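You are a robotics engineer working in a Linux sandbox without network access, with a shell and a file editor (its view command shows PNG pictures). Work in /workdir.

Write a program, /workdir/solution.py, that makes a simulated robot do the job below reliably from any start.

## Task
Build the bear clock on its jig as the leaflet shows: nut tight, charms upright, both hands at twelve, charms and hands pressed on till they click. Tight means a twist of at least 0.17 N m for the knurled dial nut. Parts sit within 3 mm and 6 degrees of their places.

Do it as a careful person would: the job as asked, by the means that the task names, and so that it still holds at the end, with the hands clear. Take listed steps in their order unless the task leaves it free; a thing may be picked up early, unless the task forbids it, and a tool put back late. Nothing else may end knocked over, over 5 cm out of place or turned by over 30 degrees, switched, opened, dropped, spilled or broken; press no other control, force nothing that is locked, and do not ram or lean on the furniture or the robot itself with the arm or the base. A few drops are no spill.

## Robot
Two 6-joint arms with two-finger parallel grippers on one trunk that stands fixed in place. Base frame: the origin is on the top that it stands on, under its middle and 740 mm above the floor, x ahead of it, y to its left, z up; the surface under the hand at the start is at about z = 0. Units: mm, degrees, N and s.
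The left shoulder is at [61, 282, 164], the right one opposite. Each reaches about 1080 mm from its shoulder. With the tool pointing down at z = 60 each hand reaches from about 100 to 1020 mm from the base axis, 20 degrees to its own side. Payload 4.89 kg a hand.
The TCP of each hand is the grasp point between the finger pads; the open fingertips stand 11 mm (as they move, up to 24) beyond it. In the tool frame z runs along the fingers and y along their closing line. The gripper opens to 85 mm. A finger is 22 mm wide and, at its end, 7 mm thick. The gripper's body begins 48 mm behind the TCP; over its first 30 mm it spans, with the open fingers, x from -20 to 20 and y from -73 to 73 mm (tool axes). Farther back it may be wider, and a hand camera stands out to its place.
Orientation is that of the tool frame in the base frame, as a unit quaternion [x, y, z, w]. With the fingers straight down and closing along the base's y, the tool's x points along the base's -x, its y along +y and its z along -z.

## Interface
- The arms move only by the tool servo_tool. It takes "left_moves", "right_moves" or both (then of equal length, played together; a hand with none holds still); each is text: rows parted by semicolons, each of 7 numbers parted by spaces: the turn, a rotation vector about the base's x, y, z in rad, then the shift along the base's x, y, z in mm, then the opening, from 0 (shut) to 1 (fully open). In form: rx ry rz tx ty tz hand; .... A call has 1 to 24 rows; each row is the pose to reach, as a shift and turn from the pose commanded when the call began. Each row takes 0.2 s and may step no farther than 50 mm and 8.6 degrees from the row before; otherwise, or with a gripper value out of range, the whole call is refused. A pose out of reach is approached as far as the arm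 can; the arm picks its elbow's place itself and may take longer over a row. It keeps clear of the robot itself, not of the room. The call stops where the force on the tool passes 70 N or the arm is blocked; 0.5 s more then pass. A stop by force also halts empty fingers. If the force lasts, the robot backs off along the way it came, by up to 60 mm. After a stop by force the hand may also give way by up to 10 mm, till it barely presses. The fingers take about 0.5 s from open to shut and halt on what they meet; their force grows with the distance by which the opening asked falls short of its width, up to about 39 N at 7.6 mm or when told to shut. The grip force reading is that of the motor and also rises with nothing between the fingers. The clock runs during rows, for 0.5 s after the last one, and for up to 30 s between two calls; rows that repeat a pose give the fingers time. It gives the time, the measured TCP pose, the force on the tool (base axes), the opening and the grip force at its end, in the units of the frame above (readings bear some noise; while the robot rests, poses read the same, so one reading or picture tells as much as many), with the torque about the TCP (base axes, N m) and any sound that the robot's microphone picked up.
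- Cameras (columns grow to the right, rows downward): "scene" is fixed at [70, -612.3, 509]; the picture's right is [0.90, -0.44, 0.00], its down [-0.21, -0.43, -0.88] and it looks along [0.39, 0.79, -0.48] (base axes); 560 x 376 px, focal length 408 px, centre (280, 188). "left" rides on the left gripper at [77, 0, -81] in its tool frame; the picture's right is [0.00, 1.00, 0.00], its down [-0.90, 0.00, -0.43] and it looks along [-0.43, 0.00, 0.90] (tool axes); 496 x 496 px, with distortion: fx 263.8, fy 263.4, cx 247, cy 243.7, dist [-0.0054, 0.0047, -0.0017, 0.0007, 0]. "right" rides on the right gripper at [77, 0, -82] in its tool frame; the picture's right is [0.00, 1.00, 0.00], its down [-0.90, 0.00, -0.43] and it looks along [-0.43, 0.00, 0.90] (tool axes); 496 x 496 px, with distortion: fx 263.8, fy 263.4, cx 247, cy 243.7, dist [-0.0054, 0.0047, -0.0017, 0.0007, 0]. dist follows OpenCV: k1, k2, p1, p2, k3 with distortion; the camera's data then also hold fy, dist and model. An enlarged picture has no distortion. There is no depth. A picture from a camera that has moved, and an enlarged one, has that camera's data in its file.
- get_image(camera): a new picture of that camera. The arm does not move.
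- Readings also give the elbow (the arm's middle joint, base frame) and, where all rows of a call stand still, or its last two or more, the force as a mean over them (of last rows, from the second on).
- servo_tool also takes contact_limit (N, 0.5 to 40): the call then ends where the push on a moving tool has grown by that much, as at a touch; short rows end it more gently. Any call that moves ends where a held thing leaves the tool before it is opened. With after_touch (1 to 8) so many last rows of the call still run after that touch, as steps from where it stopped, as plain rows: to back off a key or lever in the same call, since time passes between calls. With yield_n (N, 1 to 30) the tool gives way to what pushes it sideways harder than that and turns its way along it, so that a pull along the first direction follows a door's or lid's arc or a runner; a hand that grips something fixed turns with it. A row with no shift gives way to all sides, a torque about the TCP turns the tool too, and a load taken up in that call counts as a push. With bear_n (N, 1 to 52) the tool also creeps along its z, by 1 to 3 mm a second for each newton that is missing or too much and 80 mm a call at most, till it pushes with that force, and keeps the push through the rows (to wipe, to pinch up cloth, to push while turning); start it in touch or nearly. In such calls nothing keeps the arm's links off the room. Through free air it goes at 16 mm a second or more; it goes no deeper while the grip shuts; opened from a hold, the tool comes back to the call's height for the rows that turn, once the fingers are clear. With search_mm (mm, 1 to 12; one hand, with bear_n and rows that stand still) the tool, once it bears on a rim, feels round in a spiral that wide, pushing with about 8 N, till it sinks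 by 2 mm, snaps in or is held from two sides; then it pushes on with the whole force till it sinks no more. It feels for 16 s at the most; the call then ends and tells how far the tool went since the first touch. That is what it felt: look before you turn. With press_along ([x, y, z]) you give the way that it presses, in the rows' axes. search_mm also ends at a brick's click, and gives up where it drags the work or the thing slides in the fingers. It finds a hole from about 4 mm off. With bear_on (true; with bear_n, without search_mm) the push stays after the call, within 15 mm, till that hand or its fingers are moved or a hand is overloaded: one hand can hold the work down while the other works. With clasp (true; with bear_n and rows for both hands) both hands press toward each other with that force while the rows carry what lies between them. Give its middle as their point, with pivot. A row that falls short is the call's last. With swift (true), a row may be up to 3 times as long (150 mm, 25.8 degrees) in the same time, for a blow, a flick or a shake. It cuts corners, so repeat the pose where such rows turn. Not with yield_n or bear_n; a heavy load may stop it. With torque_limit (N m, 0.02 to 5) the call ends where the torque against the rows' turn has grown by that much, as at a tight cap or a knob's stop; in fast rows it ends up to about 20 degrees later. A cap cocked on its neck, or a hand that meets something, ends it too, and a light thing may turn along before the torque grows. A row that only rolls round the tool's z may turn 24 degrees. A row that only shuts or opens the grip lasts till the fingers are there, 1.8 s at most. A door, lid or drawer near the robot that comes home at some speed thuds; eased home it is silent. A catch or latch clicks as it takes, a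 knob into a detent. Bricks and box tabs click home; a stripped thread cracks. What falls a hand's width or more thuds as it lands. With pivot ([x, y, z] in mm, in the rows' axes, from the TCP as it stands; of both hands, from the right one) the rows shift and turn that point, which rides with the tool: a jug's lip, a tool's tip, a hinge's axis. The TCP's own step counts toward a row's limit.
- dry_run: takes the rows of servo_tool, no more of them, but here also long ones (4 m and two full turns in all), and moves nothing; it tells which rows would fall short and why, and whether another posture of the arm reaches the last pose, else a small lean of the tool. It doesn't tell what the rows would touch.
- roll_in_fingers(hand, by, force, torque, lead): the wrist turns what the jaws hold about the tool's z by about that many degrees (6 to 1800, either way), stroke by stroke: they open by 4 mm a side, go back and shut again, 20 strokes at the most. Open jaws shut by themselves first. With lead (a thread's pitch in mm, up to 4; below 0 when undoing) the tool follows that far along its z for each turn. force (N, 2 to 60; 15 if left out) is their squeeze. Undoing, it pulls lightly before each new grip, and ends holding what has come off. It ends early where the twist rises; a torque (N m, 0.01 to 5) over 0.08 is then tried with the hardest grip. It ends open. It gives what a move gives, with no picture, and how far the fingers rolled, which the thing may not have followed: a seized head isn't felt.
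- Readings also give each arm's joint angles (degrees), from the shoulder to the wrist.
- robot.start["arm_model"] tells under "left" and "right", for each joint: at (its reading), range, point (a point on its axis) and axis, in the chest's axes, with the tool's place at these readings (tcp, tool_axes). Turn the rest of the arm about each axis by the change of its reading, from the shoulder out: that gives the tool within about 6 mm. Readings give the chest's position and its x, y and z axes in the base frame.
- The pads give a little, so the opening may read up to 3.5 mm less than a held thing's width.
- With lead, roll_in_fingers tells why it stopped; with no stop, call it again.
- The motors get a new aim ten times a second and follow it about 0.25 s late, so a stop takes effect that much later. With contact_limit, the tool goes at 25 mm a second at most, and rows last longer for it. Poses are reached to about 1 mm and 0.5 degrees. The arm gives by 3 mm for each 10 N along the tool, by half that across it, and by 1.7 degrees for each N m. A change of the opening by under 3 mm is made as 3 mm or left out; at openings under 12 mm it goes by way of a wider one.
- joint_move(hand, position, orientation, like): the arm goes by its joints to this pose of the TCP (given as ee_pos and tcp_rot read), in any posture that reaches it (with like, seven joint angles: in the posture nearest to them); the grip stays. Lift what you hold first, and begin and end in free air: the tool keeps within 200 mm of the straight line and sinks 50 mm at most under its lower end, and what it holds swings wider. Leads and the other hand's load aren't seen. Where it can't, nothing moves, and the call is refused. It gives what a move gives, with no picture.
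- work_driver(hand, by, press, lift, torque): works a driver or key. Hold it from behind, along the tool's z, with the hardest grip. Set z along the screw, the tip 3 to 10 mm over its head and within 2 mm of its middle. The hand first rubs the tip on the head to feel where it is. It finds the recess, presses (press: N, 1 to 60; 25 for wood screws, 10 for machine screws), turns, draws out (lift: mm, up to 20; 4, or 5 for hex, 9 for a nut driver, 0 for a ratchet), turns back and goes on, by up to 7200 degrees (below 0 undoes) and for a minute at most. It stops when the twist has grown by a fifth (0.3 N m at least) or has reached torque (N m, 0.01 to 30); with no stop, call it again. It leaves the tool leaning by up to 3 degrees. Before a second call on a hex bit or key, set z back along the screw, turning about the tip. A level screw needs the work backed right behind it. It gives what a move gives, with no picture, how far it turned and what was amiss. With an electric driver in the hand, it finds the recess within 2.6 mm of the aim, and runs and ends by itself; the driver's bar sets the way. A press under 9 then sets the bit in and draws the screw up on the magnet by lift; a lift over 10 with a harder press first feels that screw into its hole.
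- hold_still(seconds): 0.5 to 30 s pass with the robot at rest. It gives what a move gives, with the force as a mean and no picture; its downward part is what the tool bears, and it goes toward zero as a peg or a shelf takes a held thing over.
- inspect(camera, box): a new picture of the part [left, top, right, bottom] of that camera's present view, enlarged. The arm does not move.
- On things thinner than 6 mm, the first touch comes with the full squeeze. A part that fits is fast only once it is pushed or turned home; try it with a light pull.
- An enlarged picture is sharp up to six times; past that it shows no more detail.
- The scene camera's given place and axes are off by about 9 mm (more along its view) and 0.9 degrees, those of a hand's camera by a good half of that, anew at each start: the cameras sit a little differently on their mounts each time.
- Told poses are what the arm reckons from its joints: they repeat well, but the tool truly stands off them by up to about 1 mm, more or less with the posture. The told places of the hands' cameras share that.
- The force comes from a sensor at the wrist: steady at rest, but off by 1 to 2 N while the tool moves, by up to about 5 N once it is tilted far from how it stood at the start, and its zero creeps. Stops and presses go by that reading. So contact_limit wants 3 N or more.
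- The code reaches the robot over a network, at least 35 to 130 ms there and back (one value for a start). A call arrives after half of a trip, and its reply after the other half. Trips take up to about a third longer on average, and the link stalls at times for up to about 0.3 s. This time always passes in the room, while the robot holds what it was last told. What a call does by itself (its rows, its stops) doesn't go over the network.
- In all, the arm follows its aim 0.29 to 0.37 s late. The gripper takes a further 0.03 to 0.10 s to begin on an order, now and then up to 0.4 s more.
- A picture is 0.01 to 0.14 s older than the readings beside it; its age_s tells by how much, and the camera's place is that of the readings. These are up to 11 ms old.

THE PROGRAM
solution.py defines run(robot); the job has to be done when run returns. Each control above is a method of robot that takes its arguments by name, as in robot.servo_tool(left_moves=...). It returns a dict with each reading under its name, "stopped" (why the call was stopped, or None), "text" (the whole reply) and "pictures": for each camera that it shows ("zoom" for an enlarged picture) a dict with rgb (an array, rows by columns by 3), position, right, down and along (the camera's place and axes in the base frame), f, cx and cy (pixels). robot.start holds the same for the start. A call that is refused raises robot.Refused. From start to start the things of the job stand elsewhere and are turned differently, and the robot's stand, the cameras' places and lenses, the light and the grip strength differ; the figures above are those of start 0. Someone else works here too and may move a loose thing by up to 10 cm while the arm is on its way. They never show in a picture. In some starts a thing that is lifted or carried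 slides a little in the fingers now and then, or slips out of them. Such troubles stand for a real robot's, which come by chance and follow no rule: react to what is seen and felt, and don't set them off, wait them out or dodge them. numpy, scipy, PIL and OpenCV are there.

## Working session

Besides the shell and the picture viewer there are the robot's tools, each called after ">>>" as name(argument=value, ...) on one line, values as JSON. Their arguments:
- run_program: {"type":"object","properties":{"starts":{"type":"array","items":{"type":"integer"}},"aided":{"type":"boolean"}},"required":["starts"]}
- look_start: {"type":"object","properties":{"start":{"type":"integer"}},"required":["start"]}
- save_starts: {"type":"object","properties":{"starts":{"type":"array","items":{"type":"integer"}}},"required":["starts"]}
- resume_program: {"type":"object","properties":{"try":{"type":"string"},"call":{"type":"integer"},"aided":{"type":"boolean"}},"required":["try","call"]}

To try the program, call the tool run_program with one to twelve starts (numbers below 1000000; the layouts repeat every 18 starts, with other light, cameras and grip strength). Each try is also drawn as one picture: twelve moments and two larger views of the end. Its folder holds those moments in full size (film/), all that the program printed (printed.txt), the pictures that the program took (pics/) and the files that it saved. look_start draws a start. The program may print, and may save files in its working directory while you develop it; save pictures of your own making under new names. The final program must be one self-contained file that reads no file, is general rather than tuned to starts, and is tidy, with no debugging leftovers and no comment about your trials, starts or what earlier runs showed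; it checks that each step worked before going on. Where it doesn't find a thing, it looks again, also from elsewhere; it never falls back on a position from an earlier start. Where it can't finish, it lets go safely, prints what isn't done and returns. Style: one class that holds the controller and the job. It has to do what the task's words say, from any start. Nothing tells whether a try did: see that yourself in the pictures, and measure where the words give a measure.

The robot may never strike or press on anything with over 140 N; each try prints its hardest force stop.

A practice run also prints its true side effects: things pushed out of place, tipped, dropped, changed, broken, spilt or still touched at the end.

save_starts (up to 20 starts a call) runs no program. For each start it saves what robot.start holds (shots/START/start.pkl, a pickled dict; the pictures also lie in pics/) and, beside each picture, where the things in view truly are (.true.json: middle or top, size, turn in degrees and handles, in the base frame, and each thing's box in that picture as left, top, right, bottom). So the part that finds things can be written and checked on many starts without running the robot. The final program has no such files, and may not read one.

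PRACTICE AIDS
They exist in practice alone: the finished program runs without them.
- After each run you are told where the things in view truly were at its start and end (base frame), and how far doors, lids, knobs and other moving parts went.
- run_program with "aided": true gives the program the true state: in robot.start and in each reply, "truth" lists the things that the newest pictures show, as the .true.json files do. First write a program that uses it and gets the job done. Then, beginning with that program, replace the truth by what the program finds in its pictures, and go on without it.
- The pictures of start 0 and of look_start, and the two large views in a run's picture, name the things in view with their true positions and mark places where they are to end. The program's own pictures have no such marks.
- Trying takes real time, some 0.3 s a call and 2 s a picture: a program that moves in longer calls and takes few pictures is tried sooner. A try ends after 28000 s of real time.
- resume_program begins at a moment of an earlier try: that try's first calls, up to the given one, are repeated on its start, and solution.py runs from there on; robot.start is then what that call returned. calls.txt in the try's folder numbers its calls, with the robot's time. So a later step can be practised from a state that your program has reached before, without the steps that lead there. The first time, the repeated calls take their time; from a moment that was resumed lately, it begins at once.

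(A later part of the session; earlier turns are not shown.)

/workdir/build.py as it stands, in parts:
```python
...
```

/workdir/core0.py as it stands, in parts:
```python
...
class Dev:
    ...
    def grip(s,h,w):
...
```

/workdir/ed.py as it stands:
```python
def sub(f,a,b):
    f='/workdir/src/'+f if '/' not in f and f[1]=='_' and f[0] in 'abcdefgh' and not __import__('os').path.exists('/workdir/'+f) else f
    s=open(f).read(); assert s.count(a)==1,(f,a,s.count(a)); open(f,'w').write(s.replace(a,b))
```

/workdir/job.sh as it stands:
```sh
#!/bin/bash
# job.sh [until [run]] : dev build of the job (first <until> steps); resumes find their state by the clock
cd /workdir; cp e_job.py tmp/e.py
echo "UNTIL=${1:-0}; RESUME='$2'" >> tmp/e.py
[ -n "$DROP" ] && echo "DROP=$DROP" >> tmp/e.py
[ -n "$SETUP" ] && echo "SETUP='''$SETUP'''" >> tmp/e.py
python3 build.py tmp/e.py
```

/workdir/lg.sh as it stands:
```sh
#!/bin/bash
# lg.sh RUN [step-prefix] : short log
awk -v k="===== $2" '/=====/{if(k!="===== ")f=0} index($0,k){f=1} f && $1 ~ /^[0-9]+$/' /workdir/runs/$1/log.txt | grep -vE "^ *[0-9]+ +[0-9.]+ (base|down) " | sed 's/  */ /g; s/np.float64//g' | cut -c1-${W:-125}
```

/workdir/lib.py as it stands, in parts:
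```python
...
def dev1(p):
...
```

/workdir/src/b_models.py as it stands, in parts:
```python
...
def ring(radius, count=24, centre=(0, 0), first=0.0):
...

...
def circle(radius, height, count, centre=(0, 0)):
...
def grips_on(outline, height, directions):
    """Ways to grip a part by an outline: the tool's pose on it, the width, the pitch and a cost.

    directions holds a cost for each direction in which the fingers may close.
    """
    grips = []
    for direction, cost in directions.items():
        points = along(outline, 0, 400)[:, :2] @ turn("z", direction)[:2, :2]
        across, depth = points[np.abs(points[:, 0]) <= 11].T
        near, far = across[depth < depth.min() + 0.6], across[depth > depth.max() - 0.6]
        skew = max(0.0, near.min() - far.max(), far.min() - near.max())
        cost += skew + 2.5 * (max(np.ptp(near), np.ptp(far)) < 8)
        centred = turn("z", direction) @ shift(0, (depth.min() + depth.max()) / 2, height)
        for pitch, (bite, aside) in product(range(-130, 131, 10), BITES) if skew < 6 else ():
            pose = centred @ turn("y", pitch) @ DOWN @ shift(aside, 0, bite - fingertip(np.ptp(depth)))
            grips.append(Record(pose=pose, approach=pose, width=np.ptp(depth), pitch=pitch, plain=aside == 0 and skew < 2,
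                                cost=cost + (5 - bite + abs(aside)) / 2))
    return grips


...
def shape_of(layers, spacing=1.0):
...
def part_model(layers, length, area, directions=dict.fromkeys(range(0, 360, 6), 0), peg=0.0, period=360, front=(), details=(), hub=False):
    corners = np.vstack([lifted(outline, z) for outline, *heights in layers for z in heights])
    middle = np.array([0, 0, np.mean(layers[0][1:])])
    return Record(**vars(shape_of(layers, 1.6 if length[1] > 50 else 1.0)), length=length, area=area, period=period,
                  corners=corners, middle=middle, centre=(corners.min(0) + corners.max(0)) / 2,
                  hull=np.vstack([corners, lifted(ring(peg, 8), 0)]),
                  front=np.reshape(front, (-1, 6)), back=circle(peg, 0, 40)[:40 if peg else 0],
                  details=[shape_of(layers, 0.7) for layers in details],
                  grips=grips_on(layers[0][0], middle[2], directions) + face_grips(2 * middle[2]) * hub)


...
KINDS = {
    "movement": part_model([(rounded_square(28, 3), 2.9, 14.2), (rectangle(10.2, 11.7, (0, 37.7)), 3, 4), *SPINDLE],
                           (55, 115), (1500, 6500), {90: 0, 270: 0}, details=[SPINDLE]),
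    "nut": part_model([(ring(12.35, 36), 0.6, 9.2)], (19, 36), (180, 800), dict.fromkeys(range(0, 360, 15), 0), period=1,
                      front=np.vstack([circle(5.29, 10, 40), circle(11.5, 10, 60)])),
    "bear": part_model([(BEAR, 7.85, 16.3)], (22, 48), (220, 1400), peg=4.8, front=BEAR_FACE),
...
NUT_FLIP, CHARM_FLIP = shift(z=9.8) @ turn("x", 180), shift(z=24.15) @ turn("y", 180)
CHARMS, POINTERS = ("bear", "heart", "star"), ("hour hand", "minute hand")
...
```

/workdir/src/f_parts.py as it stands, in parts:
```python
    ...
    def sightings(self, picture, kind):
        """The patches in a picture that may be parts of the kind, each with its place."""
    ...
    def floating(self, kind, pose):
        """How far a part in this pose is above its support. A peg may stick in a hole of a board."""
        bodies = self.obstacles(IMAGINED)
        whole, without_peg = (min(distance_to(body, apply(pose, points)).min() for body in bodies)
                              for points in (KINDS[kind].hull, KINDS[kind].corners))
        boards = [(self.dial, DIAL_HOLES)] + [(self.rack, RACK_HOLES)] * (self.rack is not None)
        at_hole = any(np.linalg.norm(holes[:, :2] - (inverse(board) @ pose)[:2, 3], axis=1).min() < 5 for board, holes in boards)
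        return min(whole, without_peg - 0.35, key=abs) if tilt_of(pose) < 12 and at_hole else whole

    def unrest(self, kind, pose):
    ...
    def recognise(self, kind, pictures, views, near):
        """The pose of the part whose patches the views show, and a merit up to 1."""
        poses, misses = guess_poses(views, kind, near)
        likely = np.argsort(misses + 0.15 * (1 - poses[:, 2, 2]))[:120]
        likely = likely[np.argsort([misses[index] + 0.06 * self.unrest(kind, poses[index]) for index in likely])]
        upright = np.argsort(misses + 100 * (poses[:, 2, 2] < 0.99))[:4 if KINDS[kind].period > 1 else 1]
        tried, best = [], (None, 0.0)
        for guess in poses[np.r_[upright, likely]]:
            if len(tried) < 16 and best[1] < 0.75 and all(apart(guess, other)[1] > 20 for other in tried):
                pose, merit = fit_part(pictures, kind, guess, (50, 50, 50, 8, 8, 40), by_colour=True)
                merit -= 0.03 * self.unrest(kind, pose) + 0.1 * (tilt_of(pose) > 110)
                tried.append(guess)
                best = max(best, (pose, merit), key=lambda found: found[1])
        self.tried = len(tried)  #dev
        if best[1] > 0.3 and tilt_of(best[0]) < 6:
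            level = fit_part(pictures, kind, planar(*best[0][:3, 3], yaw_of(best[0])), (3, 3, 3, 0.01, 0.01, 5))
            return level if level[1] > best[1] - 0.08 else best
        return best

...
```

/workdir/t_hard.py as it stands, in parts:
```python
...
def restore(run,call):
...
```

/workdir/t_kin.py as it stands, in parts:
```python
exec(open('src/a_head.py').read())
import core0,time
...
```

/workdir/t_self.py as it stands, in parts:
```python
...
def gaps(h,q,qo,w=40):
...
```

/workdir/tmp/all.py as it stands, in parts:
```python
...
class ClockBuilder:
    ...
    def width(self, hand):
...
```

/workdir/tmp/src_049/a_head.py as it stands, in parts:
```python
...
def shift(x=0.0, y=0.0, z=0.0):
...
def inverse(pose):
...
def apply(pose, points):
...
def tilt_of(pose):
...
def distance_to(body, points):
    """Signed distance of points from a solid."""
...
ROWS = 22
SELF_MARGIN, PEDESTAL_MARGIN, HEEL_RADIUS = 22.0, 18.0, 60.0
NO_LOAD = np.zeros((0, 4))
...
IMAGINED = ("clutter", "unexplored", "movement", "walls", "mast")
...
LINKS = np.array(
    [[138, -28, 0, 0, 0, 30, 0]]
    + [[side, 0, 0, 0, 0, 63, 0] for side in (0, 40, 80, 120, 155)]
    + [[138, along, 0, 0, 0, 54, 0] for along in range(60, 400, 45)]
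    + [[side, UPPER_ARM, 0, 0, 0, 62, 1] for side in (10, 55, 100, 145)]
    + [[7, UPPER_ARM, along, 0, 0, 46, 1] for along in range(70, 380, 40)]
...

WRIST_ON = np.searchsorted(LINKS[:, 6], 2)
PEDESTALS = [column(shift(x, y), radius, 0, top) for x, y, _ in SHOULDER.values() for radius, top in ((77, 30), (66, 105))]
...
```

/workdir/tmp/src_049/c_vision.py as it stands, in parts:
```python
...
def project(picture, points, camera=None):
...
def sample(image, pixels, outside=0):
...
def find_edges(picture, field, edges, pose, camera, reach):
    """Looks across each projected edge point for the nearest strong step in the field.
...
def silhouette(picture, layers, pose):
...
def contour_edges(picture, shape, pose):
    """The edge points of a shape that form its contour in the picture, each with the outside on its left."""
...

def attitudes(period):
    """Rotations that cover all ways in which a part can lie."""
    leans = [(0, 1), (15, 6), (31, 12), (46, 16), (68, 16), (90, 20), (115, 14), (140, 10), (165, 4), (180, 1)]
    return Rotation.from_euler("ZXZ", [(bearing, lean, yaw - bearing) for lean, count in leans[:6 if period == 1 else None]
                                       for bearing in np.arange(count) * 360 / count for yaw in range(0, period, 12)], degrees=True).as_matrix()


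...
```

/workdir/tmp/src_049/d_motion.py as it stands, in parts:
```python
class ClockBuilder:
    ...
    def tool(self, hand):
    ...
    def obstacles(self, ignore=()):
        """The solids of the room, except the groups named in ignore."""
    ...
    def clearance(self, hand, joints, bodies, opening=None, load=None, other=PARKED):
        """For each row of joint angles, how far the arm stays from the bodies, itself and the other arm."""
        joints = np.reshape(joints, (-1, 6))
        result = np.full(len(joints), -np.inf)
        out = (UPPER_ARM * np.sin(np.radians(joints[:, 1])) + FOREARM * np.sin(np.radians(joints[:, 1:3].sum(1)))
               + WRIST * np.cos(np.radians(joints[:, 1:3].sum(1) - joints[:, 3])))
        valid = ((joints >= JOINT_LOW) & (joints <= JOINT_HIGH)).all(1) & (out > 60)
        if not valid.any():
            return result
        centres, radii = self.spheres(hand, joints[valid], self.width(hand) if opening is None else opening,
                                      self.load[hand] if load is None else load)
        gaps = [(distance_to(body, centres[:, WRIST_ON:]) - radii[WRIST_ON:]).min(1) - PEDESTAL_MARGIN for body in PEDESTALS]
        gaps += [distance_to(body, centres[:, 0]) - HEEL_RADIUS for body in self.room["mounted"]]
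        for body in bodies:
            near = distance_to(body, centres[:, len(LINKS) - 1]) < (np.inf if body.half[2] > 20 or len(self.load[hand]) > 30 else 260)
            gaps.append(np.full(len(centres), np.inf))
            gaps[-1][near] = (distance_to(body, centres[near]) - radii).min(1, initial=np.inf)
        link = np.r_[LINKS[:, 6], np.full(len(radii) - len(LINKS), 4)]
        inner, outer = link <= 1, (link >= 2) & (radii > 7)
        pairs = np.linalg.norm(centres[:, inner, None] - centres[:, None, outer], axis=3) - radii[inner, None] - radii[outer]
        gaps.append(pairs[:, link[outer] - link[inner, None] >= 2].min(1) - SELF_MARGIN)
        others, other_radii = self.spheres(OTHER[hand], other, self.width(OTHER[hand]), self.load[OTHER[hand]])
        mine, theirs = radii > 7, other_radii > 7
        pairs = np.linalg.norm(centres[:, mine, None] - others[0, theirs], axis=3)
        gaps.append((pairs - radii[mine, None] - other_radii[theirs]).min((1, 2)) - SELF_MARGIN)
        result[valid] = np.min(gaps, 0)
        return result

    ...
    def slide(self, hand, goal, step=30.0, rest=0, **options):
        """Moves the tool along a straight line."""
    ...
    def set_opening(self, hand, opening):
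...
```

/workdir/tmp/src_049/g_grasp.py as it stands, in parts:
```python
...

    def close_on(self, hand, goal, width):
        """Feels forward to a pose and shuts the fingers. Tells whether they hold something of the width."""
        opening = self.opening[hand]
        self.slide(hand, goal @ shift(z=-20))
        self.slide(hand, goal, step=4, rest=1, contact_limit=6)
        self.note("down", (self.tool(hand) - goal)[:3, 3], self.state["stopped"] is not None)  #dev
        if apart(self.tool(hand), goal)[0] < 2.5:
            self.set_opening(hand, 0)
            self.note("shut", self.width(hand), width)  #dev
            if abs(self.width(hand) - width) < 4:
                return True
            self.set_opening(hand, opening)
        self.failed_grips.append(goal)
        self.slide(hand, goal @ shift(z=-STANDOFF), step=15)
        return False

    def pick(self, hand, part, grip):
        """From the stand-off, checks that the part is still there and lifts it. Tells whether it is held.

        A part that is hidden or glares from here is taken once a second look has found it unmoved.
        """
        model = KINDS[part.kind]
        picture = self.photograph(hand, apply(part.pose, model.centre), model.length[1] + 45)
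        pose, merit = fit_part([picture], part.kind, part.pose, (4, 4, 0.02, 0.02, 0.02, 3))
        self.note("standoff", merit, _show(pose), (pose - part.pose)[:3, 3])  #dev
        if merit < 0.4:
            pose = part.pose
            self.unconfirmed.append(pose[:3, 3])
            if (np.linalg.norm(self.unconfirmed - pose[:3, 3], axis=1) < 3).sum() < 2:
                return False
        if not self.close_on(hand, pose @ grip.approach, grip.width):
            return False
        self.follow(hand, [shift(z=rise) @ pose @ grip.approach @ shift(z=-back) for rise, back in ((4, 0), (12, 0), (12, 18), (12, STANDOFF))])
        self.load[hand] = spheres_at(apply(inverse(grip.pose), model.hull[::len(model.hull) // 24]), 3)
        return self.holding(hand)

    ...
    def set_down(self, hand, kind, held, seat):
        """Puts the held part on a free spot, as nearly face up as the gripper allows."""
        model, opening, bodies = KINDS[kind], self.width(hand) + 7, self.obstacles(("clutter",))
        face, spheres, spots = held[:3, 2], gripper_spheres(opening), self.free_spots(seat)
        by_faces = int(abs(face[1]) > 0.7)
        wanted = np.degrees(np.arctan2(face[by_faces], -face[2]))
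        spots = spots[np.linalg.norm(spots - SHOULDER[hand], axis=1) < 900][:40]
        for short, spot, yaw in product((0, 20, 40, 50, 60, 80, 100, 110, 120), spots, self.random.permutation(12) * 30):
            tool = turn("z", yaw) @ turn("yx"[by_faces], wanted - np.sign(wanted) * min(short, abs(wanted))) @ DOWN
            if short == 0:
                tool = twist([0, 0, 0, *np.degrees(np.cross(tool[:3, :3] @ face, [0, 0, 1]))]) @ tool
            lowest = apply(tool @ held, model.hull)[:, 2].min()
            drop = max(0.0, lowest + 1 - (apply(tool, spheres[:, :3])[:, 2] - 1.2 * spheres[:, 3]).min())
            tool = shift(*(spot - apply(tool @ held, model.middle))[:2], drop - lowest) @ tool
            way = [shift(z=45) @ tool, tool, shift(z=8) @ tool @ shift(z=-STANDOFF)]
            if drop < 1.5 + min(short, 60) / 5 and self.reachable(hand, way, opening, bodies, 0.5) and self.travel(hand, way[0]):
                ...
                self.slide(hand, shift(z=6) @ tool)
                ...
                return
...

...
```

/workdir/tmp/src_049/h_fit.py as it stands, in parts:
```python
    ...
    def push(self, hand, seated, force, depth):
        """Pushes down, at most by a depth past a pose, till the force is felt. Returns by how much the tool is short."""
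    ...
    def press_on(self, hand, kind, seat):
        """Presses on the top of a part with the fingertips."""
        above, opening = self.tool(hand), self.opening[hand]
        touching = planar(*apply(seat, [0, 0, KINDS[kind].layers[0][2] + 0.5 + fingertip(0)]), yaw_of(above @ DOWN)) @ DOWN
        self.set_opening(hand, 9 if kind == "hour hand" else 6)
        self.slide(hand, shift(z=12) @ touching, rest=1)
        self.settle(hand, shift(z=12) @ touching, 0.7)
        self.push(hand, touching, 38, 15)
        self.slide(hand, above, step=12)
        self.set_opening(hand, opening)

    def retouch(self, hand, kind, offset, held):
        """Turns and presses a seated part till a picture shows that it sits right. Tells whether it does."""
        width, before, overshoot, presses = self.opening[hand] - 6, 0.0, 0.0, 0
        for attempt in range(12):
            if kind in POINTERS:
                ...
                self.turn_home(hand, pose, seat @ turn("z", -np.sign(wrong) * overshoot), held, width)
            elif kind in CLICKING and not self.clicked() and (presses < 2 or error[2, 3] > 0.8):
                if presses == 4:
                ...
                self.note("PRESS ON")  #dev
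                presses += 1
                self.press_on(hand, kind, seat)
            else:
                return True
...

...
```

```bash
cd /workdir; export OMP_NUM_THREADS=1; python3 - <<'E'
from ed import sub
S='/workdir/src/'
sub(S+'b_models.py','''back=circle(peg, 0, 40)[:40 if peg else 0],
''','''back=circle(peg, 0, 40)[:40 if peg else 0],
                  peg=shape_of([(ring(peg, 16), 0.4, 7.85)], 0.7) if peg else None,
''')
sub(S+'c_vision.py','''def attitudes(period):''','''def peg_seen(pictures, kind, pose):
    """How much the pictures speak for (above 0) or against a charm's peg being where the pose has it."""
    model, votes = KINDS[kind], 0.0
    for picture in pictures:
        scale = picture.focal / np.linalg.norm(pose[:3, 3] - picture.camera[:3, 3])
        edges = contour_edges(picture, model.peg, pose)
        edges = edges[edges[:, 2] < 7]
        if len(edges) and apply(inverse(pose), picture.camera[:3, 3])[2] > model.layers[0][1]:
            body = cv2.dilate(silhouette(picture, model.layers, pose), np.ones((5, 5), np.uint8))
            edges = edges[sample(body, project(picture, apply(pose, edges[:, :3]))) == 0]
        if len(edges):
            points, pixels, normals, found = find_edges(picture, picture.smooth, edges, pose, picture.camera, max(2.0, 0.9 * scale))
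            misses = ((project(picture, apply(pose, points)) - pixels) * normals).sum(1)
            votes += ((found & (np.abs(misses) < 0.6 * scale)) - 0.42).sum()
    return votes


def attitudes(period):''')
sub(S+'f_parts.py','''                merit -= 0.03 * self.unrest(kind, pose) + 0.1 * (tilt_of(pose) > 110)
''','''                if kind in CHARMS:
                    pose = max(pose, pose @ CHARM_FLIP, key=partial(peg_seen, pictures, kind))
                merit -= 0.03 * self.unrest(kind, pose) + 0.1 * (tilt_of(pose) > 110 and kind not in CHARMS)
''')
sub(S+'f_parts.py','''        bodies = self.obstacles(IMAGINED)
        whole,''','''        bodies = self.obstacles(IMAGINED + ("leaflet",))
        whole,''')
sub(S+'d_motion.py','''        gaps += [distance_to(body, centres[:, 0]) - HEEL_RADIUS for body in self.room["mounted"]]
''','''        gaps += [distance_to(body, centres[:, 0]) - HEEL_RADIUS for body in self.room["mounted"]]
        gaps.append((centres[:, :TOOL_ON, 2] - radii[:TOOL_ON]).min(1) - ARM_FLOOR)
''')
sub(S+'a_head.py','''WRIST_ON = np.searchsorted(LINKS[:, 6], 2)''','''WRIST_ON, TOOL_ON = np.searchsorted(LINKS[:, 6], (2, 3))''')
sub(S+'a_head.py','''SELF_MARGIN, PEDESTAL_MARGIN, HEEL_RADIUS = 22.0, 18.0, 60.0''','''SELF_MARGIN, PEDESTAL_MARGIN, HEEL_RADIUS, ARM_FLOOR = 22.0, 18.0, 60.0, 34.0''')
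sub(S+'h_fit.py','''        """Presses on the top of a part with the fingertips."""''','''        """Presses on the top of a part with the fingertips. Returns by how much the top stood proud.

        The fingers open before they rise, since under the load they may have shut on the spindle.
        """''')
sub(S+'h_fit.py','''9 if kind == "hour hand" else 6''','''8 if kind == "hour hand" else 6''')
sub(S+'h_fit.py','''        self.push(hand, touching, 38, 15)
        self.slide(hand, above, step=12)
        self.set_opening(hand, opening)
''','''        proud = self.push(hand, touching, 38, 15)
        give = 0 if self.state["stopped"] else proud + 15
        self.slide(hand, shift(z=give + 2) @ self.tool(hand))
        self.set_opening(hand, opening)
        self.slide(hand, above, step=12)
        return proud
''')
sub(S+'h_fit.py','''presses = self.opening[hand] - 6, 0.0, 0.0, 0
''','''presses, proud = self.opening[hand] - 6, 0.0, 0.0, 0, 0.0
''')
sub(S+'h_fit.py','''(presses < 2 or error[2, 3] > 0.8):''','''(presses < 2 or error[2, 3] > 0.8 or proud > 4):''')
sub(S+'h_fit.py','''                presses += 1
                self.press_on(hand, kind, seat)
''','''                presses, proud = presses + 1, self.press_on(hand, kind, seat)
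''')
E
cat > t_peg4.py <<'E'
from t_peg2 import *
out=[]
for i,c in list(enumerate(C))[int(sys.argv[1])::2]:
    b=restore(c.run,c.st); P=[dev1(p) for p in c.P]; views=[]
    for p in P:
        s=sorted(b.sightings(p,c.kind),key=lambda s:np.linalg.norm(s.place-p.target)); views+=[(p,s[0].outline)] if s else []
    pose,m=b.recognise(c.kind,P,views,P[-1].target); d=np.degrees(np.arccos(np.clip(pose[:3,2]@c.pose[:3,2],-1,1)))
    if d>15 or m<c.merit-0.05: print('%d%s t%d>%d m%.2f>%.2f f%.0f;'%(i,c.kind[0],tilt_of(c.pose),tilt_of(pose),c.merit,m,b.floating(c.kind,pose)),end=' ',flush=True)
    c.P=None
E
(python3 t_peg4.py 0 > tmp/f1.txt & python3 t_peg4.py 1 > tmp/f2.txt; wait); cat tmp/f1.txt tmp/f2.txt
```

```text
6h t0>179 m0.76>0.76 f1; 8s t90>89 m0.57>0.57 f0; 14h t89>90 m0.64>0.64 f-0; 16h t0>179 m0.79>0.80 f0; 30b t0>179 m0.61>0.59 f0; 36s t0>179 m0.72>0.70 f2; 44h t86>93 m0.77>0.77 f-1; 50h t86>93 m0.69>0.69 f-3; 70s t0>179 m0.70>0.71 f1; 72s t91>88 m0.69>0.69 f1; 80b t35>41 m0.45>0.50 f0; 138s t92>87 m0.55>0.55 f0; 9s t0>179 m0.78>0.78 f1; 15h t89>90 m0.63>0.63 f-0; 31b t0>177 m0.58>0.60 f0; 35s t0>179 m0.76>0.70 f2; 43h t0>179 m0.80>0.83 f1; 69s t87>92 m0.51>0.51 f1; 71s t0>179 m0.69>0.72 f1; 73s t0>179 m0.77>0.75 f1; 75s t0>179 m0.69>0.71 f1; 139s t0>179 m0.72>0.71 f1; 
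```

```bash
cd /workdir; export OMP_NUM_THREADS=1; ./job.sh 0 050_start122
```

```text
2187 lines
```

>>> resume_program(try="050_start122", call=1054)

```text
start 122: the program ran to its end; ended at 2130 s after 271 calls; force stops 0; side effects: none; picture: runs/051_start122/film.png
truly, at the start (base frame, mm): clock movement middle [568.0, -173.0, 27.0], turned -172.0 degrees; bear dial middle [268.0, 540.0, 65.0], turned -114.0 degrees; knurled dial nut middle [537.0, 56.0, 5.0], turned -95.0 degrees; pegged bear middle [80.0, 185.0, 9.0], turned 124.0 degrees; pegged bear middle [139.0, 133.0, 9.0], turned 100.0 degrees; pegged bear middle [230.0, -43.0, 16.0], turned -97.0 degrees; pegged bear middle [147.0, -118.0, 9.0], turned -114.0 degrees; pegged heart middle [253.0, 139.0, 9.0], turned 106.0 degrees; pegged heart middle [373.0, -191.0, 9.0], turned -60.0 degrees; pegged heart middle [179.0, -204.0, 9.0], turned 51.0 degrees; pegged heart middle [466.0, 88.0, 9.0], turned -178.0 degrees; pegged star middle [272.0, -139.0, 9.0], turned -109.0 degrees; pegged star middle [482.0, 220.0, 9.0], turned 55.0 degrees; pegged star middle [413.0, 81.0, 9.0], turned 70.0 degrees; pegged star middle [131.0, -8.0, 9.0], turned 93.0 degrees; hour hand middle [554.0, -48.0, 5.0], turned -91.0 degrees
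truly, at the end (base frame, mm): bear dial middle [308.0, 261.0, 67.0], turned -88.0 degrees; knurled dial nut middle [305.0, 261.0, 76.0], turned 164.0 degrees; pegged bear middle [309.0, 175.0, 73.0], turned -88.0 degrees; pegged bear middle [392.0, 263.0, 73.0], turned -88.0 degrees; pegged bear middle [303.0, 347.0, 73.0], turned -89.0 degrees; pegged bear middle [220.0, 258.0, 73.0], turned -89.0 degrees; pegged heart middle [380.0, 220.0, 73.0], turned -89.0 degrees; pegged heart middle [228.0, 301.0, 73.0], turned -87.0 degrees; pegged heart middle [344.0, 336.0, 73.0], turned -88.0 degrees; pegged heart middle [263.0, 185.0, 73.0], turned -88.0 degrees; pegged star middle [258.0, 334.0, 73.0], turned 56.0 degrees; pegged star middle [376.0, 307.0, 73.0], turned 55.0 degrees; pegged star middle [350.0, 189.0, 73.0], turned -17.0 degrees; pegged star middle [232.0, 217.0, 73.0], turned -16.0 degrees; hour hand middle [326.0, 261.0, 87.0], turned -87.0 degrees; minute hand middle [335.0, 262.0, 99.0], turned -88.0 degrees
from /workdir/runs/050_start122 ['1054', '1710.4', '=====', 'star', 'at', '11']
The clock is built.
done 17 clock 2130.2
cpu 20 s
```

```bash
cd /workdir; export OMP_NUM_THREADS=1; ./lg.sh 051_start122 | grep -vE "standoff|held" | cut -c1-115; python3 t_press.py 051; ./job.sh 6 050_start114
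```

```text
1054 1710.5 ===== star at 11
1060 1719.9 examined star [442.25 16.87 10.43] 2 0.71 ('(444.1 17.6 17.5 yaw 15.9 tilt 179.2)', (1.0))
1060 1719.9 grip left False cost 27.19 dir 180 pitch -120.0 own 5.55
1071 1742.4 shut 19.2 29.14
1073 1745.0 RECOVER star [444.11 17.63 16.49] None
1085 1762.3 examined star [451.98 22.12 10.89] 2 0.67 ('(451.1 25.0 17.1 yaw 16.9 tilt 179.6)', (0.7))
1085 1762.3 NO GRIP star (451.1 25.0 16.4 yaw 16.9 tilt 179.6)
1085 1762.3 NUDGE left (459.0 61.4 27.3 yaw 125.0 tilt 56.0) [-12.94 -48.3 0. ]
1093 1784.1 RECOVER star [451.1 24.96 16.41] None
1105 1800.4 examined star [443.62 -16.2 10.79] 2 0.68 ('(441.4 -16.9 17.6 yaw -4.6 tilt 179.5)', (1.2))
1105 1800.4 grip right False cost 29.51 dir 18 pitch -120.0 own 8.05
1116 1821.3 shut 18.8 30.62
1118 1824.0 RECOVER star [441.35 -16.92 16.42] None
1130 1838.6 examined star [432.98 -12.93 11.64] 2 0.76 ('(435.0 -14.7 17.4 yaw -22.6 tilt 179.8)', (1.1))
1130 1838.6 grip right False cost 35.28 dir 6 pitch -110.0 own 12.55
1139 1852.7 RECOVER star [434.97 -14.69 16.34] None
1151 1868.3 examined star [433.65 -13.4 10.69] 2 0.77 ('(435.1 -14.8 17.2 yaw -13.8 tilt 179.6)', (0.9))
1151 1868.3 NO GRIP star (435.1 -14.8 16.4 yaw -13.8 tilt 179.6)
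1151 1868.3 NUDGE left (438.5 -53.1 25.5 yaw -80.0 tilt 56.0) [ 0. 50. 0.]
1161 1893.7 RECOVER star [435.13 -14.79 16.38] None
1173 1909.3 examined star [437.67 24.11 11.91] 2 0.64 ('(440.7 25.8 17.5 yaw 87.9 tilt 179.9)', (1.1))
1173 1909.3 grip left False cost 30.68 dir 54 pitch -110.0 own 8.05
1181 1920.9 shut 30.8 30.62
1186 1931.2 set down [480. 278.99 0. ] short 80 lean -112.88 drop 0.0
1196 1943.8 examined star [477.27 276.93 11.39] 2 0.66 ('(479.5 286.7 14.0 yaw 144.3 tilt 89.5)', (0.9))
1196 1943.8 grip left False cost 12.24 dir -72 pitch 90.0 own 0.0
1205 1958.6 shut 28.1 29.14
1209 1965.6 set down [480. 318.99 0. ] short 20 lean 90.0 drop 1.83
1219 1979.1 examined star [481.99 315.38 11.44] 2 0.72 ('(479.7 321.3 1.0 yaw 23.1 tilt 30.5)', (-0.4))
1219 1979.1 grip left True cost -6.2 dir 60 pitch 10.0 own 5.71
1227 1991.1 shut 30.4 30.44
1238 2009.2 pushed 22 [ 0.92 -0.35 -2.82] ['snap'] False
1243 2013.9 seated star 0.81 (0.0 -0.1 0.1 yaw -0.7 tilt 0.0)
1243 2013.9 ===== hour hand
1249 2023.3 examined hour hand [548.19 -53.31 11.82] 2 0.91 ('(531.7 -48.4 0.5 yaw -90.7 tilt 0.0)', (0.5))
1249 2023.3 grip left True cost 3.79 dir 90 pitch 0.0 own 3.4
1257 2035.4 shut 16.1 15.93
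1268 2052.4 pushed 7 [-0.25 0.08 -1.28] [] False
1274 2057.8 seated hour hand 0.64 (0.1 0.0 2.0 yaw 0.5 tilt 0.0)
1274 2057.8 PRESS ON
1277 2066.1 pushed 38 [ 0.52 0.44 -0.5 ] ['snap'] True
1284 2072.3 seated hour hand 0.87 (0.2 0.0 0.2 yaw 0.7 tilt 0.0)
1284 2072.3 ===== minute hand
1290 2081.9 examined minute hand [ 457.63 -116.28 10.07] 2 0.76 ('(432.2 -135.7 0.8 yaw -56.3 tilt 0.0)', (0.8))
1290 2081.9 grip left True cost 3.72 dir 90 pitch 0.0 own 3.4
1298 2091.8 shut 16.1 15.91
1308 2106.4 pushed 7 [-0.26 -0.24 -0.11] [] False
1314 2111.8 seated minute hand 0.65 (0.1 -0.0 2.2 yaw -0.2 tilt 0.0)
1314 2111.8 PRESS ON
1317 2119.7 pushed 38 [ 0.82 -0.06 0.61] ['snap'] True
1324 2125.7 seated minute hand 0.73 (0.1 -0.0 0.2 yaw -0.0 tilt 0.0)
hour 051_start122 223 7.6 7.6 7.6 [0.3, 0.5, 0.8] -1.1 116.7 snap True
minute 051_start122 263 6.5 6.5 6.5 [-0.8, 0.2, 1.7] -0.7 129.4 snap True
2187 lines
```

>>> resume_program(try="050_start114", call=354)

```text
start 114: the program ran to its end; ended at 780 s after 62 calls; force stops 0; side effects: none; picture: runs/052_start114/film.png
truly, at the start (base frame, mm): clock movement middle [449.0, 711.0, 27.0], turned -132.0 degrees; bear dial middle [320.0, 1053.0, 65.0], turned -80.0 degrees; knurled dial nut middle [425.0, 622.0, 5.0], turned -57.0 degrees; pegged bear middle [156.0, 676.0, 9.0], turned 30.0 degrees; pegged bear middle [193.0, 404.0, 9.0], turned -73.0 degrees; pegged heart middle [534.0, 485.0, 9.0], turned -2.0 degrees; pegged heart middle [414.0, 525.0, 9.0], turned 158.0 degrees; pegged heart middle [481.0, 439.0, 9.0], turned 150.0 degrees; pegged heart middle [281.0, 337.0, 9.0], turned -79.0 degrees; pegged star middle [432.0, 834.0, 9.0], turned -108.0 degrees; pegged star middle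 [429.0, 341.0, 9.0], turned -53.0 degrees; pegged star middle [354.0, 561.0, 9.0], turned -65.0 degrees; pegged star middle [368.0, 656.0, 9.0], turned 94.0 degrees; hour hand middle [507.0, 527.0, 5.0], turned -77.0 degrees; minute hand middle [412.0, 454.0, 6.0], turned 177.0 degrees; leaflet middle [649.0, -60.0, 133.0], turned -90.0 degrees
truly, at the end (base frame, mm): clock movement middle [266.0, 810.0, 73.0], turned -89.0 degrees; bear dial middle [258.0, 810.0, 67.0], turned -88.0 degrees; knurled dial nut middle [255.0, 810.0, 76.0], turned -167.0 degrees; pegged bear middle [343.0, 813.0, 73.0], turned -88.0 degrees; pegged bear middle [260.0, 724.0, 73.0], turned -89.0 degrees; pegged bear middle [171.0, 807.0, 73.0], turned -88.0 degrees; pegged bear middle [193.0, 404.0, 9.0], turned -73.0 degrees; pegged heart middle [534.0, 485.0, 9.0], turned -2.0 degrees; pegged heart middle [414.0, 525.0, 9.0], turned 158.0 degrees; pegged heart middle [481.0, 439.0, 9.0], turned 150.0 degrees; pegged heart middle [281.0, 337.0, 9.0], turned -79.0 degrees; pegged star middle [432.0, 834.0, 9.0], turned -108.0 degrees; pegged star middle [429.0, 341.0, 9.0], turned -53.0 degrees; pegged star middle [354.0, 561.0, 9.0], turned -65.0 degrees; pegged star middle [368.0, 656.0, 9.0], turned 94.0 degrees; hour hand middle [507.0, 527.0, 5.0], turned -77.0 degrees
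mid-step from /workdir/runs/050_start114 ['313', '622.2', '=====', 'bear', 'at', '6']
The clock is built.
done 6 clock 780.2
cpu 6 s
```

```bash
cd /workdir; export OMP_NUM_THREADS=1; ./lg.sh 052_start114 | grep -vE "standoff|held" | cut -c1-115;  python3 - <<'E'
from ed import sub
S='/workdir/src/'
sub(S+'b_models.py','range(-130, 131, 10)','range(-130, 161, 10)')
sub(S+'g_grasp.py','(0, 20, 40, 50, 60, 80, 100, 110, 120)','(0, 20, 40, 50, 60, 80, 90, 100, 110, 120)')
sub(S+'g_grasp.py','''    def close_on(self, hand, goal, width):
        """Feels forward to a pose and shuts the fingers. Tells whether they hold something of the width."""''','''    def close_on(self, hand, goal, width, narrower=4.0):
        """Feels forward to a pose and shuts the fingers. Tells whether they hold something of about the width."""''')
sub(S+'g_grasp.py','''            if abs(self.width(hand) - width) < 4:''','''            if -narrower < self.width(hand) - width < 4:''')
sub(S+'g_grasp.py','''pose @ grip.approach, grip.width):''','''pose @ grip.approach, grip.width, 4 if abs(grip.pitch) < 100 else 0.45 * grip.width):''')
E
./job.sh 15 050_start122
```

```text
 0 684.5 ===== bear at 6
 6 691.9 examined bear [255.79 810.29 85. ] 0 0.0 False
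 13 698.7 examined bear [330.46 773.49 82.01] 2 0.66 ('(330.2 770.9 88.1 yaw 147.1 tilt 177.7)', (-0.5))
 13 698.7 grip left False cost 22.97 dir -48 pitch 130.0 own 8.05
 21 711.5 shut 34.4 34.63
 26 723.4 set down [520. 350.29 0. ] short 60 lean 130.0 drop 0.0
 36 738.3 examined bear [512.37 355.48 10.08] 2 0.83 ('(511.7 363.0 2.7 yaw -174.7 tilt 34.1)', (-0.0))
 36 738.3 grip left True cost -15.45 dir -90 pitch 10.0 own 1.75
 44 749.2 shut 32.8 32.07
 55 767.4 pushed 22 [ 0.14 0.13 -0.52] ['snap'] True
 60 771.2 seated bear 0.84 (-0.0 -0.1 0.2 yaw -0.2 tilt 0.0)
2187 lines
```

>>> resume_program(try="050_start122", call=1054)

```text
start 122: the program ran to its end; ended at 1837 s after 79 calls; force stops 0; side effects: none; picture: runs/053_start122/film.png
truly, at the start (base frame, mm): clock movement middle [568.0, -173.0, 27.0], turned -172.0 degrees; bear dial middle [268.0, 540.0, 65.0], turned -114.0 degrees; knurled dial nut middle [537.0, 56.0, 5.0], turned -95.0 degrees; pegged bear middle [80.0, 185.0, 9.0], turned 124.0 degrees; pegged bear middle [139.0, 133.0, 9.0], turned 100.0 degrees; pegged bear middle [230.0, -43.0, 16.0], turned -97.0 degrees; pegged bear middle [147.0, -118.0, 9.0], turned -114.0 degrees; pegged heart middle [253.0, 139.0, 9.0], turned 106.0 degrees; pegged heart middle [373.0, -191.0, 9.0], turned -60.0 degrees; pegged heart middle [179.0, -204.0, 9.0], turned 51.0 degrees; pegged heart middle [466.0, 88.0, 9.0], turned -178.0 degrees; pegged star middle [272.0, -139.0, 9.0], turned -109.0 degrees; pegged star middle [482.0, 220.0, 9.0], turned 55.0 degrees; pegged star middle [413.0, 81.0, 9.0], turned 70.0 degrees; pegged star middle [131.0, -8.0, 9.0], turned 93.0 degrees; hour hand middle [554.0, -48.0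, 5.0], turned -91.0 degrees
truly, at the end (base frame, mm): clock movement middle [316.0, 260.0, 73.0], turned -89.0 degrees; bear dial middle [308.0, 260.0, 67.0], turned -87.0 degrees; knurled dial nut middle [305.0, 260.0, 76.0], turned 165.0 degrees; pegged bear middle [311.0, 174.0, 73.0], turned -87.0 degrees; pegged bear middle [392.0, 265.0, 73.0], turned -87.0 degrees; pegged bear middle [302.0, 346.0, 73.0], turned -88.0 degrees; pegged bear middle [220.0, 256.0, 73.0], turned -88.0 degrees; pegged heart middle [381.0, 221.0, 73.0], turned -88.0 degrees; pegged heart middle [228.0, 299.0, 73.0], turned -86.0 degrees; pegged heart middle [343.0, 337.0, 73.0], turned -86.0 degrees; pegged heart middle [265.0, 183.0, 73.0], turned -87.0 degrees; pegged star middle [257.0, 333.0, 73.0], turned 57.0 degrees; pegged star middle [376.0, 306.0, 73.0], turned 128.0 degrees; pegged star middle [352.0, 189.0, 73.0], turned -16.0 degrees; pegged star middle [233.0, 215.0, 73.0], turned -15.0 degrees; hour hand middle [554.0, -48.0, 5.0], turned -91.0 degrees
from /workdir/runs/050_start122 ['1054', '1710.4', '=====', 'star', 'at', '11']
The clock is built.
done 15 clock 1836.5
cpu 7 s
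```

```bash
cd /workdir; ./lg.sh 053_start122 | grep -vE "standoff" | cut -c1-115; SETUP="b.hints['star']=[Record(place=np.array([514,792,10.]),votes=1)]" ./job.sh 15 050_start114
```

```text
1054 1710.5 ===== star at 11
1060 1719.8 examined star [442.21 16.76 10.54] 2 0.71 ('(444.0 17.6 17.7 yaw -15.8 tilt 179.4)', (1.2))
1060 1719.8 grip right False cost 20.23 dir 0 pitch 150.0 own 5.55
1068 1729.0 shut 28.8 29.14
1071 1731.6 held 0.41 0.51 [-3.82 0.16 4.01] [-0.26 -5.11 -1.24]
1073 1739.8 set down [440. -1.01 0. ] short 90 lean 155.12 drop 0.0
1084 1757.8 examined star [442.42 -8.81 10.56] 2 0.7 ('(452.0 -10.3 13.9 yaw 33.4 tilt 88.6)', (0.9))
1084 1757.8 grip right False cost 11.88 dir -36 pitch 90.0 own 0.0
1092 1767.5 shut 28.3 29.14
1095 1770.0 held 0.6 0.6 [-1.58 -0.09 -0.22] [-0. 0. 4.64]
1096 1774.4 set down [440. -1.01 0. ] short 20 lean 90.0 drop 0.0
1106 1790.8 examined star [439.53 1.66 11.56] 2 0.65 ('(444.4 -0.3 0.9 yaw 26.9 tilt 31.5)', (-0.5))
1106 1790.8 grip right True cost -2.14 dir 144 pitch 0.0 own 1.75
1115 1806.0 shut 29.2 29.14
1119 1813.6 held 0.84 0.84 [0.95 0.61 1.62] [ 0. 0. -0.13]
1126 1824.8 pushed 22 [ 0.14 0.8 -0.91] ['snap'] False
1131 1829.5 seated star 0.7 (0.0 0.0 0.2 yaw -0.6 tilt 0.0)
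2188 lines
```

>>> resume_program(try="050_start114", call=833)

```text
start 114: the program ran to its end; ended at 1453 s after 67 calls; force stops 0; side effects: none; picture: runs/054_start114/film.png
truly, at the start (base frame, mm): clock movement middle [449.0, 711.0, 27.0], turned -132.0 degrees; bear dial middle [320.0, 1053.0, 65.0], turned -80.0 degrees; knurled dial nut middle [425.0, 622.0, 5.0], turned -57.0 degrees; pegged bear middle [156.0, 676.0, 9.0], turned 30.0 degrees; pegged bear middle [193.0, 404.0, 9.0], turned -73.0 degrees; pegged heart middle [534.0, 485.0, 9.0], turned -2.0 degrees; pegged heart middle [414.0, 525.0, 9.0], turned 158.0 degrees; pegged heart middle [481.0, 439.0, 9.0], turned 150.0 degrees; pegged heart middle [281.0, 337.0, 9.0], turned -79.0 degrees; pegged star middle [432.0, 834.0, 9.0], turned -108.0 degrees; pegged star middle [429.0, 341.0, 9.0], turned -53.0 degrees; pegged star middle [354.0, 561.0, 9.0], turned -65.0 degrees; pegged star middle [368.0, 656.0, 9.0], turned 94.0 degrees; hour hand middle [507.0, 527.0, 5.0], turned -77.0 degrees; minute hand middle [412.0, 454.0, 6.0], turned 177.0 degrees; leaflet middle [649.0, -60.0, 133.0], turned -90.0 degrees
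truly, at the end (base frame, mm): clock movement middle [266.0, 810.0, 73.0], turned -89.0 degrees; bear dial middle [259.0, 810.0, 67.0], turned -88.0 degrees; knurled dial nut middle [255.0, 810.0, 76.0], turned -167.0 degrees; pegged bear middle [343.0, 813.0, 73.0], turned -88.0 degrees; pegged bear middle [260.0, 724.0, 73.0], turned -89.0 degrees; pegged bear middle [166.0, 809.0, 80.0], turned 90.0 degrees; pegged heart middle [214.0, 734.0, 74.0], turned -88.0 degrees; pegged heart middle [473.0, 427.0, 9.0], turned 142.0 degrees; pegged heart middle [295.0, 886.0, 74.0], turned -87.0 degrees; pegged star middle [300.0, 736.0, 74.0], turned 128.0 degrees; pegged star middle [329.0, 854.0, 73.0], turned -160.0 degrees; pegged star middle [216.0, 878.0, 86.0], turned -160.0 degrees; pegged star middle [183.0, 766.0, 74.0], turned -9.0 degrees; minute hand middle [412.0, 454.0, 6.0], turned 177.0 degrees
mid-step from /workdir/runs/050_start114 ['808', '1327.0', '=====', 'star', 'at', '11']
The clock is built.
done 15 clock 1453.3
cpu 6 s
```

```bash
cd /workdir; ./lg.sh 054_start114 | grep -vE "standoff" | cut -c1-115
```

```text
 0 1355.0 ===== star at 11
 6 1364.4 examined star [514. 792. 10.] 0 0.0 False
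 31 1400.6 examined star [426.94 341.37 11.51] 2 0.77 ('(428.5 340.2 -0.0 yaw 18.5 tilt 0.0)', (-0.0))
 31 1400.6 grip left True cost 1.49 dir 0 pitch 0.0 own 0.9
 39 1410.4 shut 29.2 29.14
 43 1417.5 held 0.91 0.91 [ 2.36 0.92 -0.4 ] [-0. 0. -0.77]
 49 1426.1 pushed 22 [0.1 0.02 7.09] [] True
 53 1429.5 held 0.85 0.85 [ 2.66 -0.42 0.26] [ 0. -0. -2.75]
 60 1440.5 pushed 22 [ 0.2 -0.52 -0.1 ] ['snap'] True
 65 1444.3 seated star 0.85 (-0.0 -0.0 0.5 yaw 0.3 tilt 0.0)
```

```bash
cd /workdir; export OMP_NUM_THREADS=1; DROP="{'*':0.14,'dial':0}" ./job.sh
```

```text
2188 lines
```

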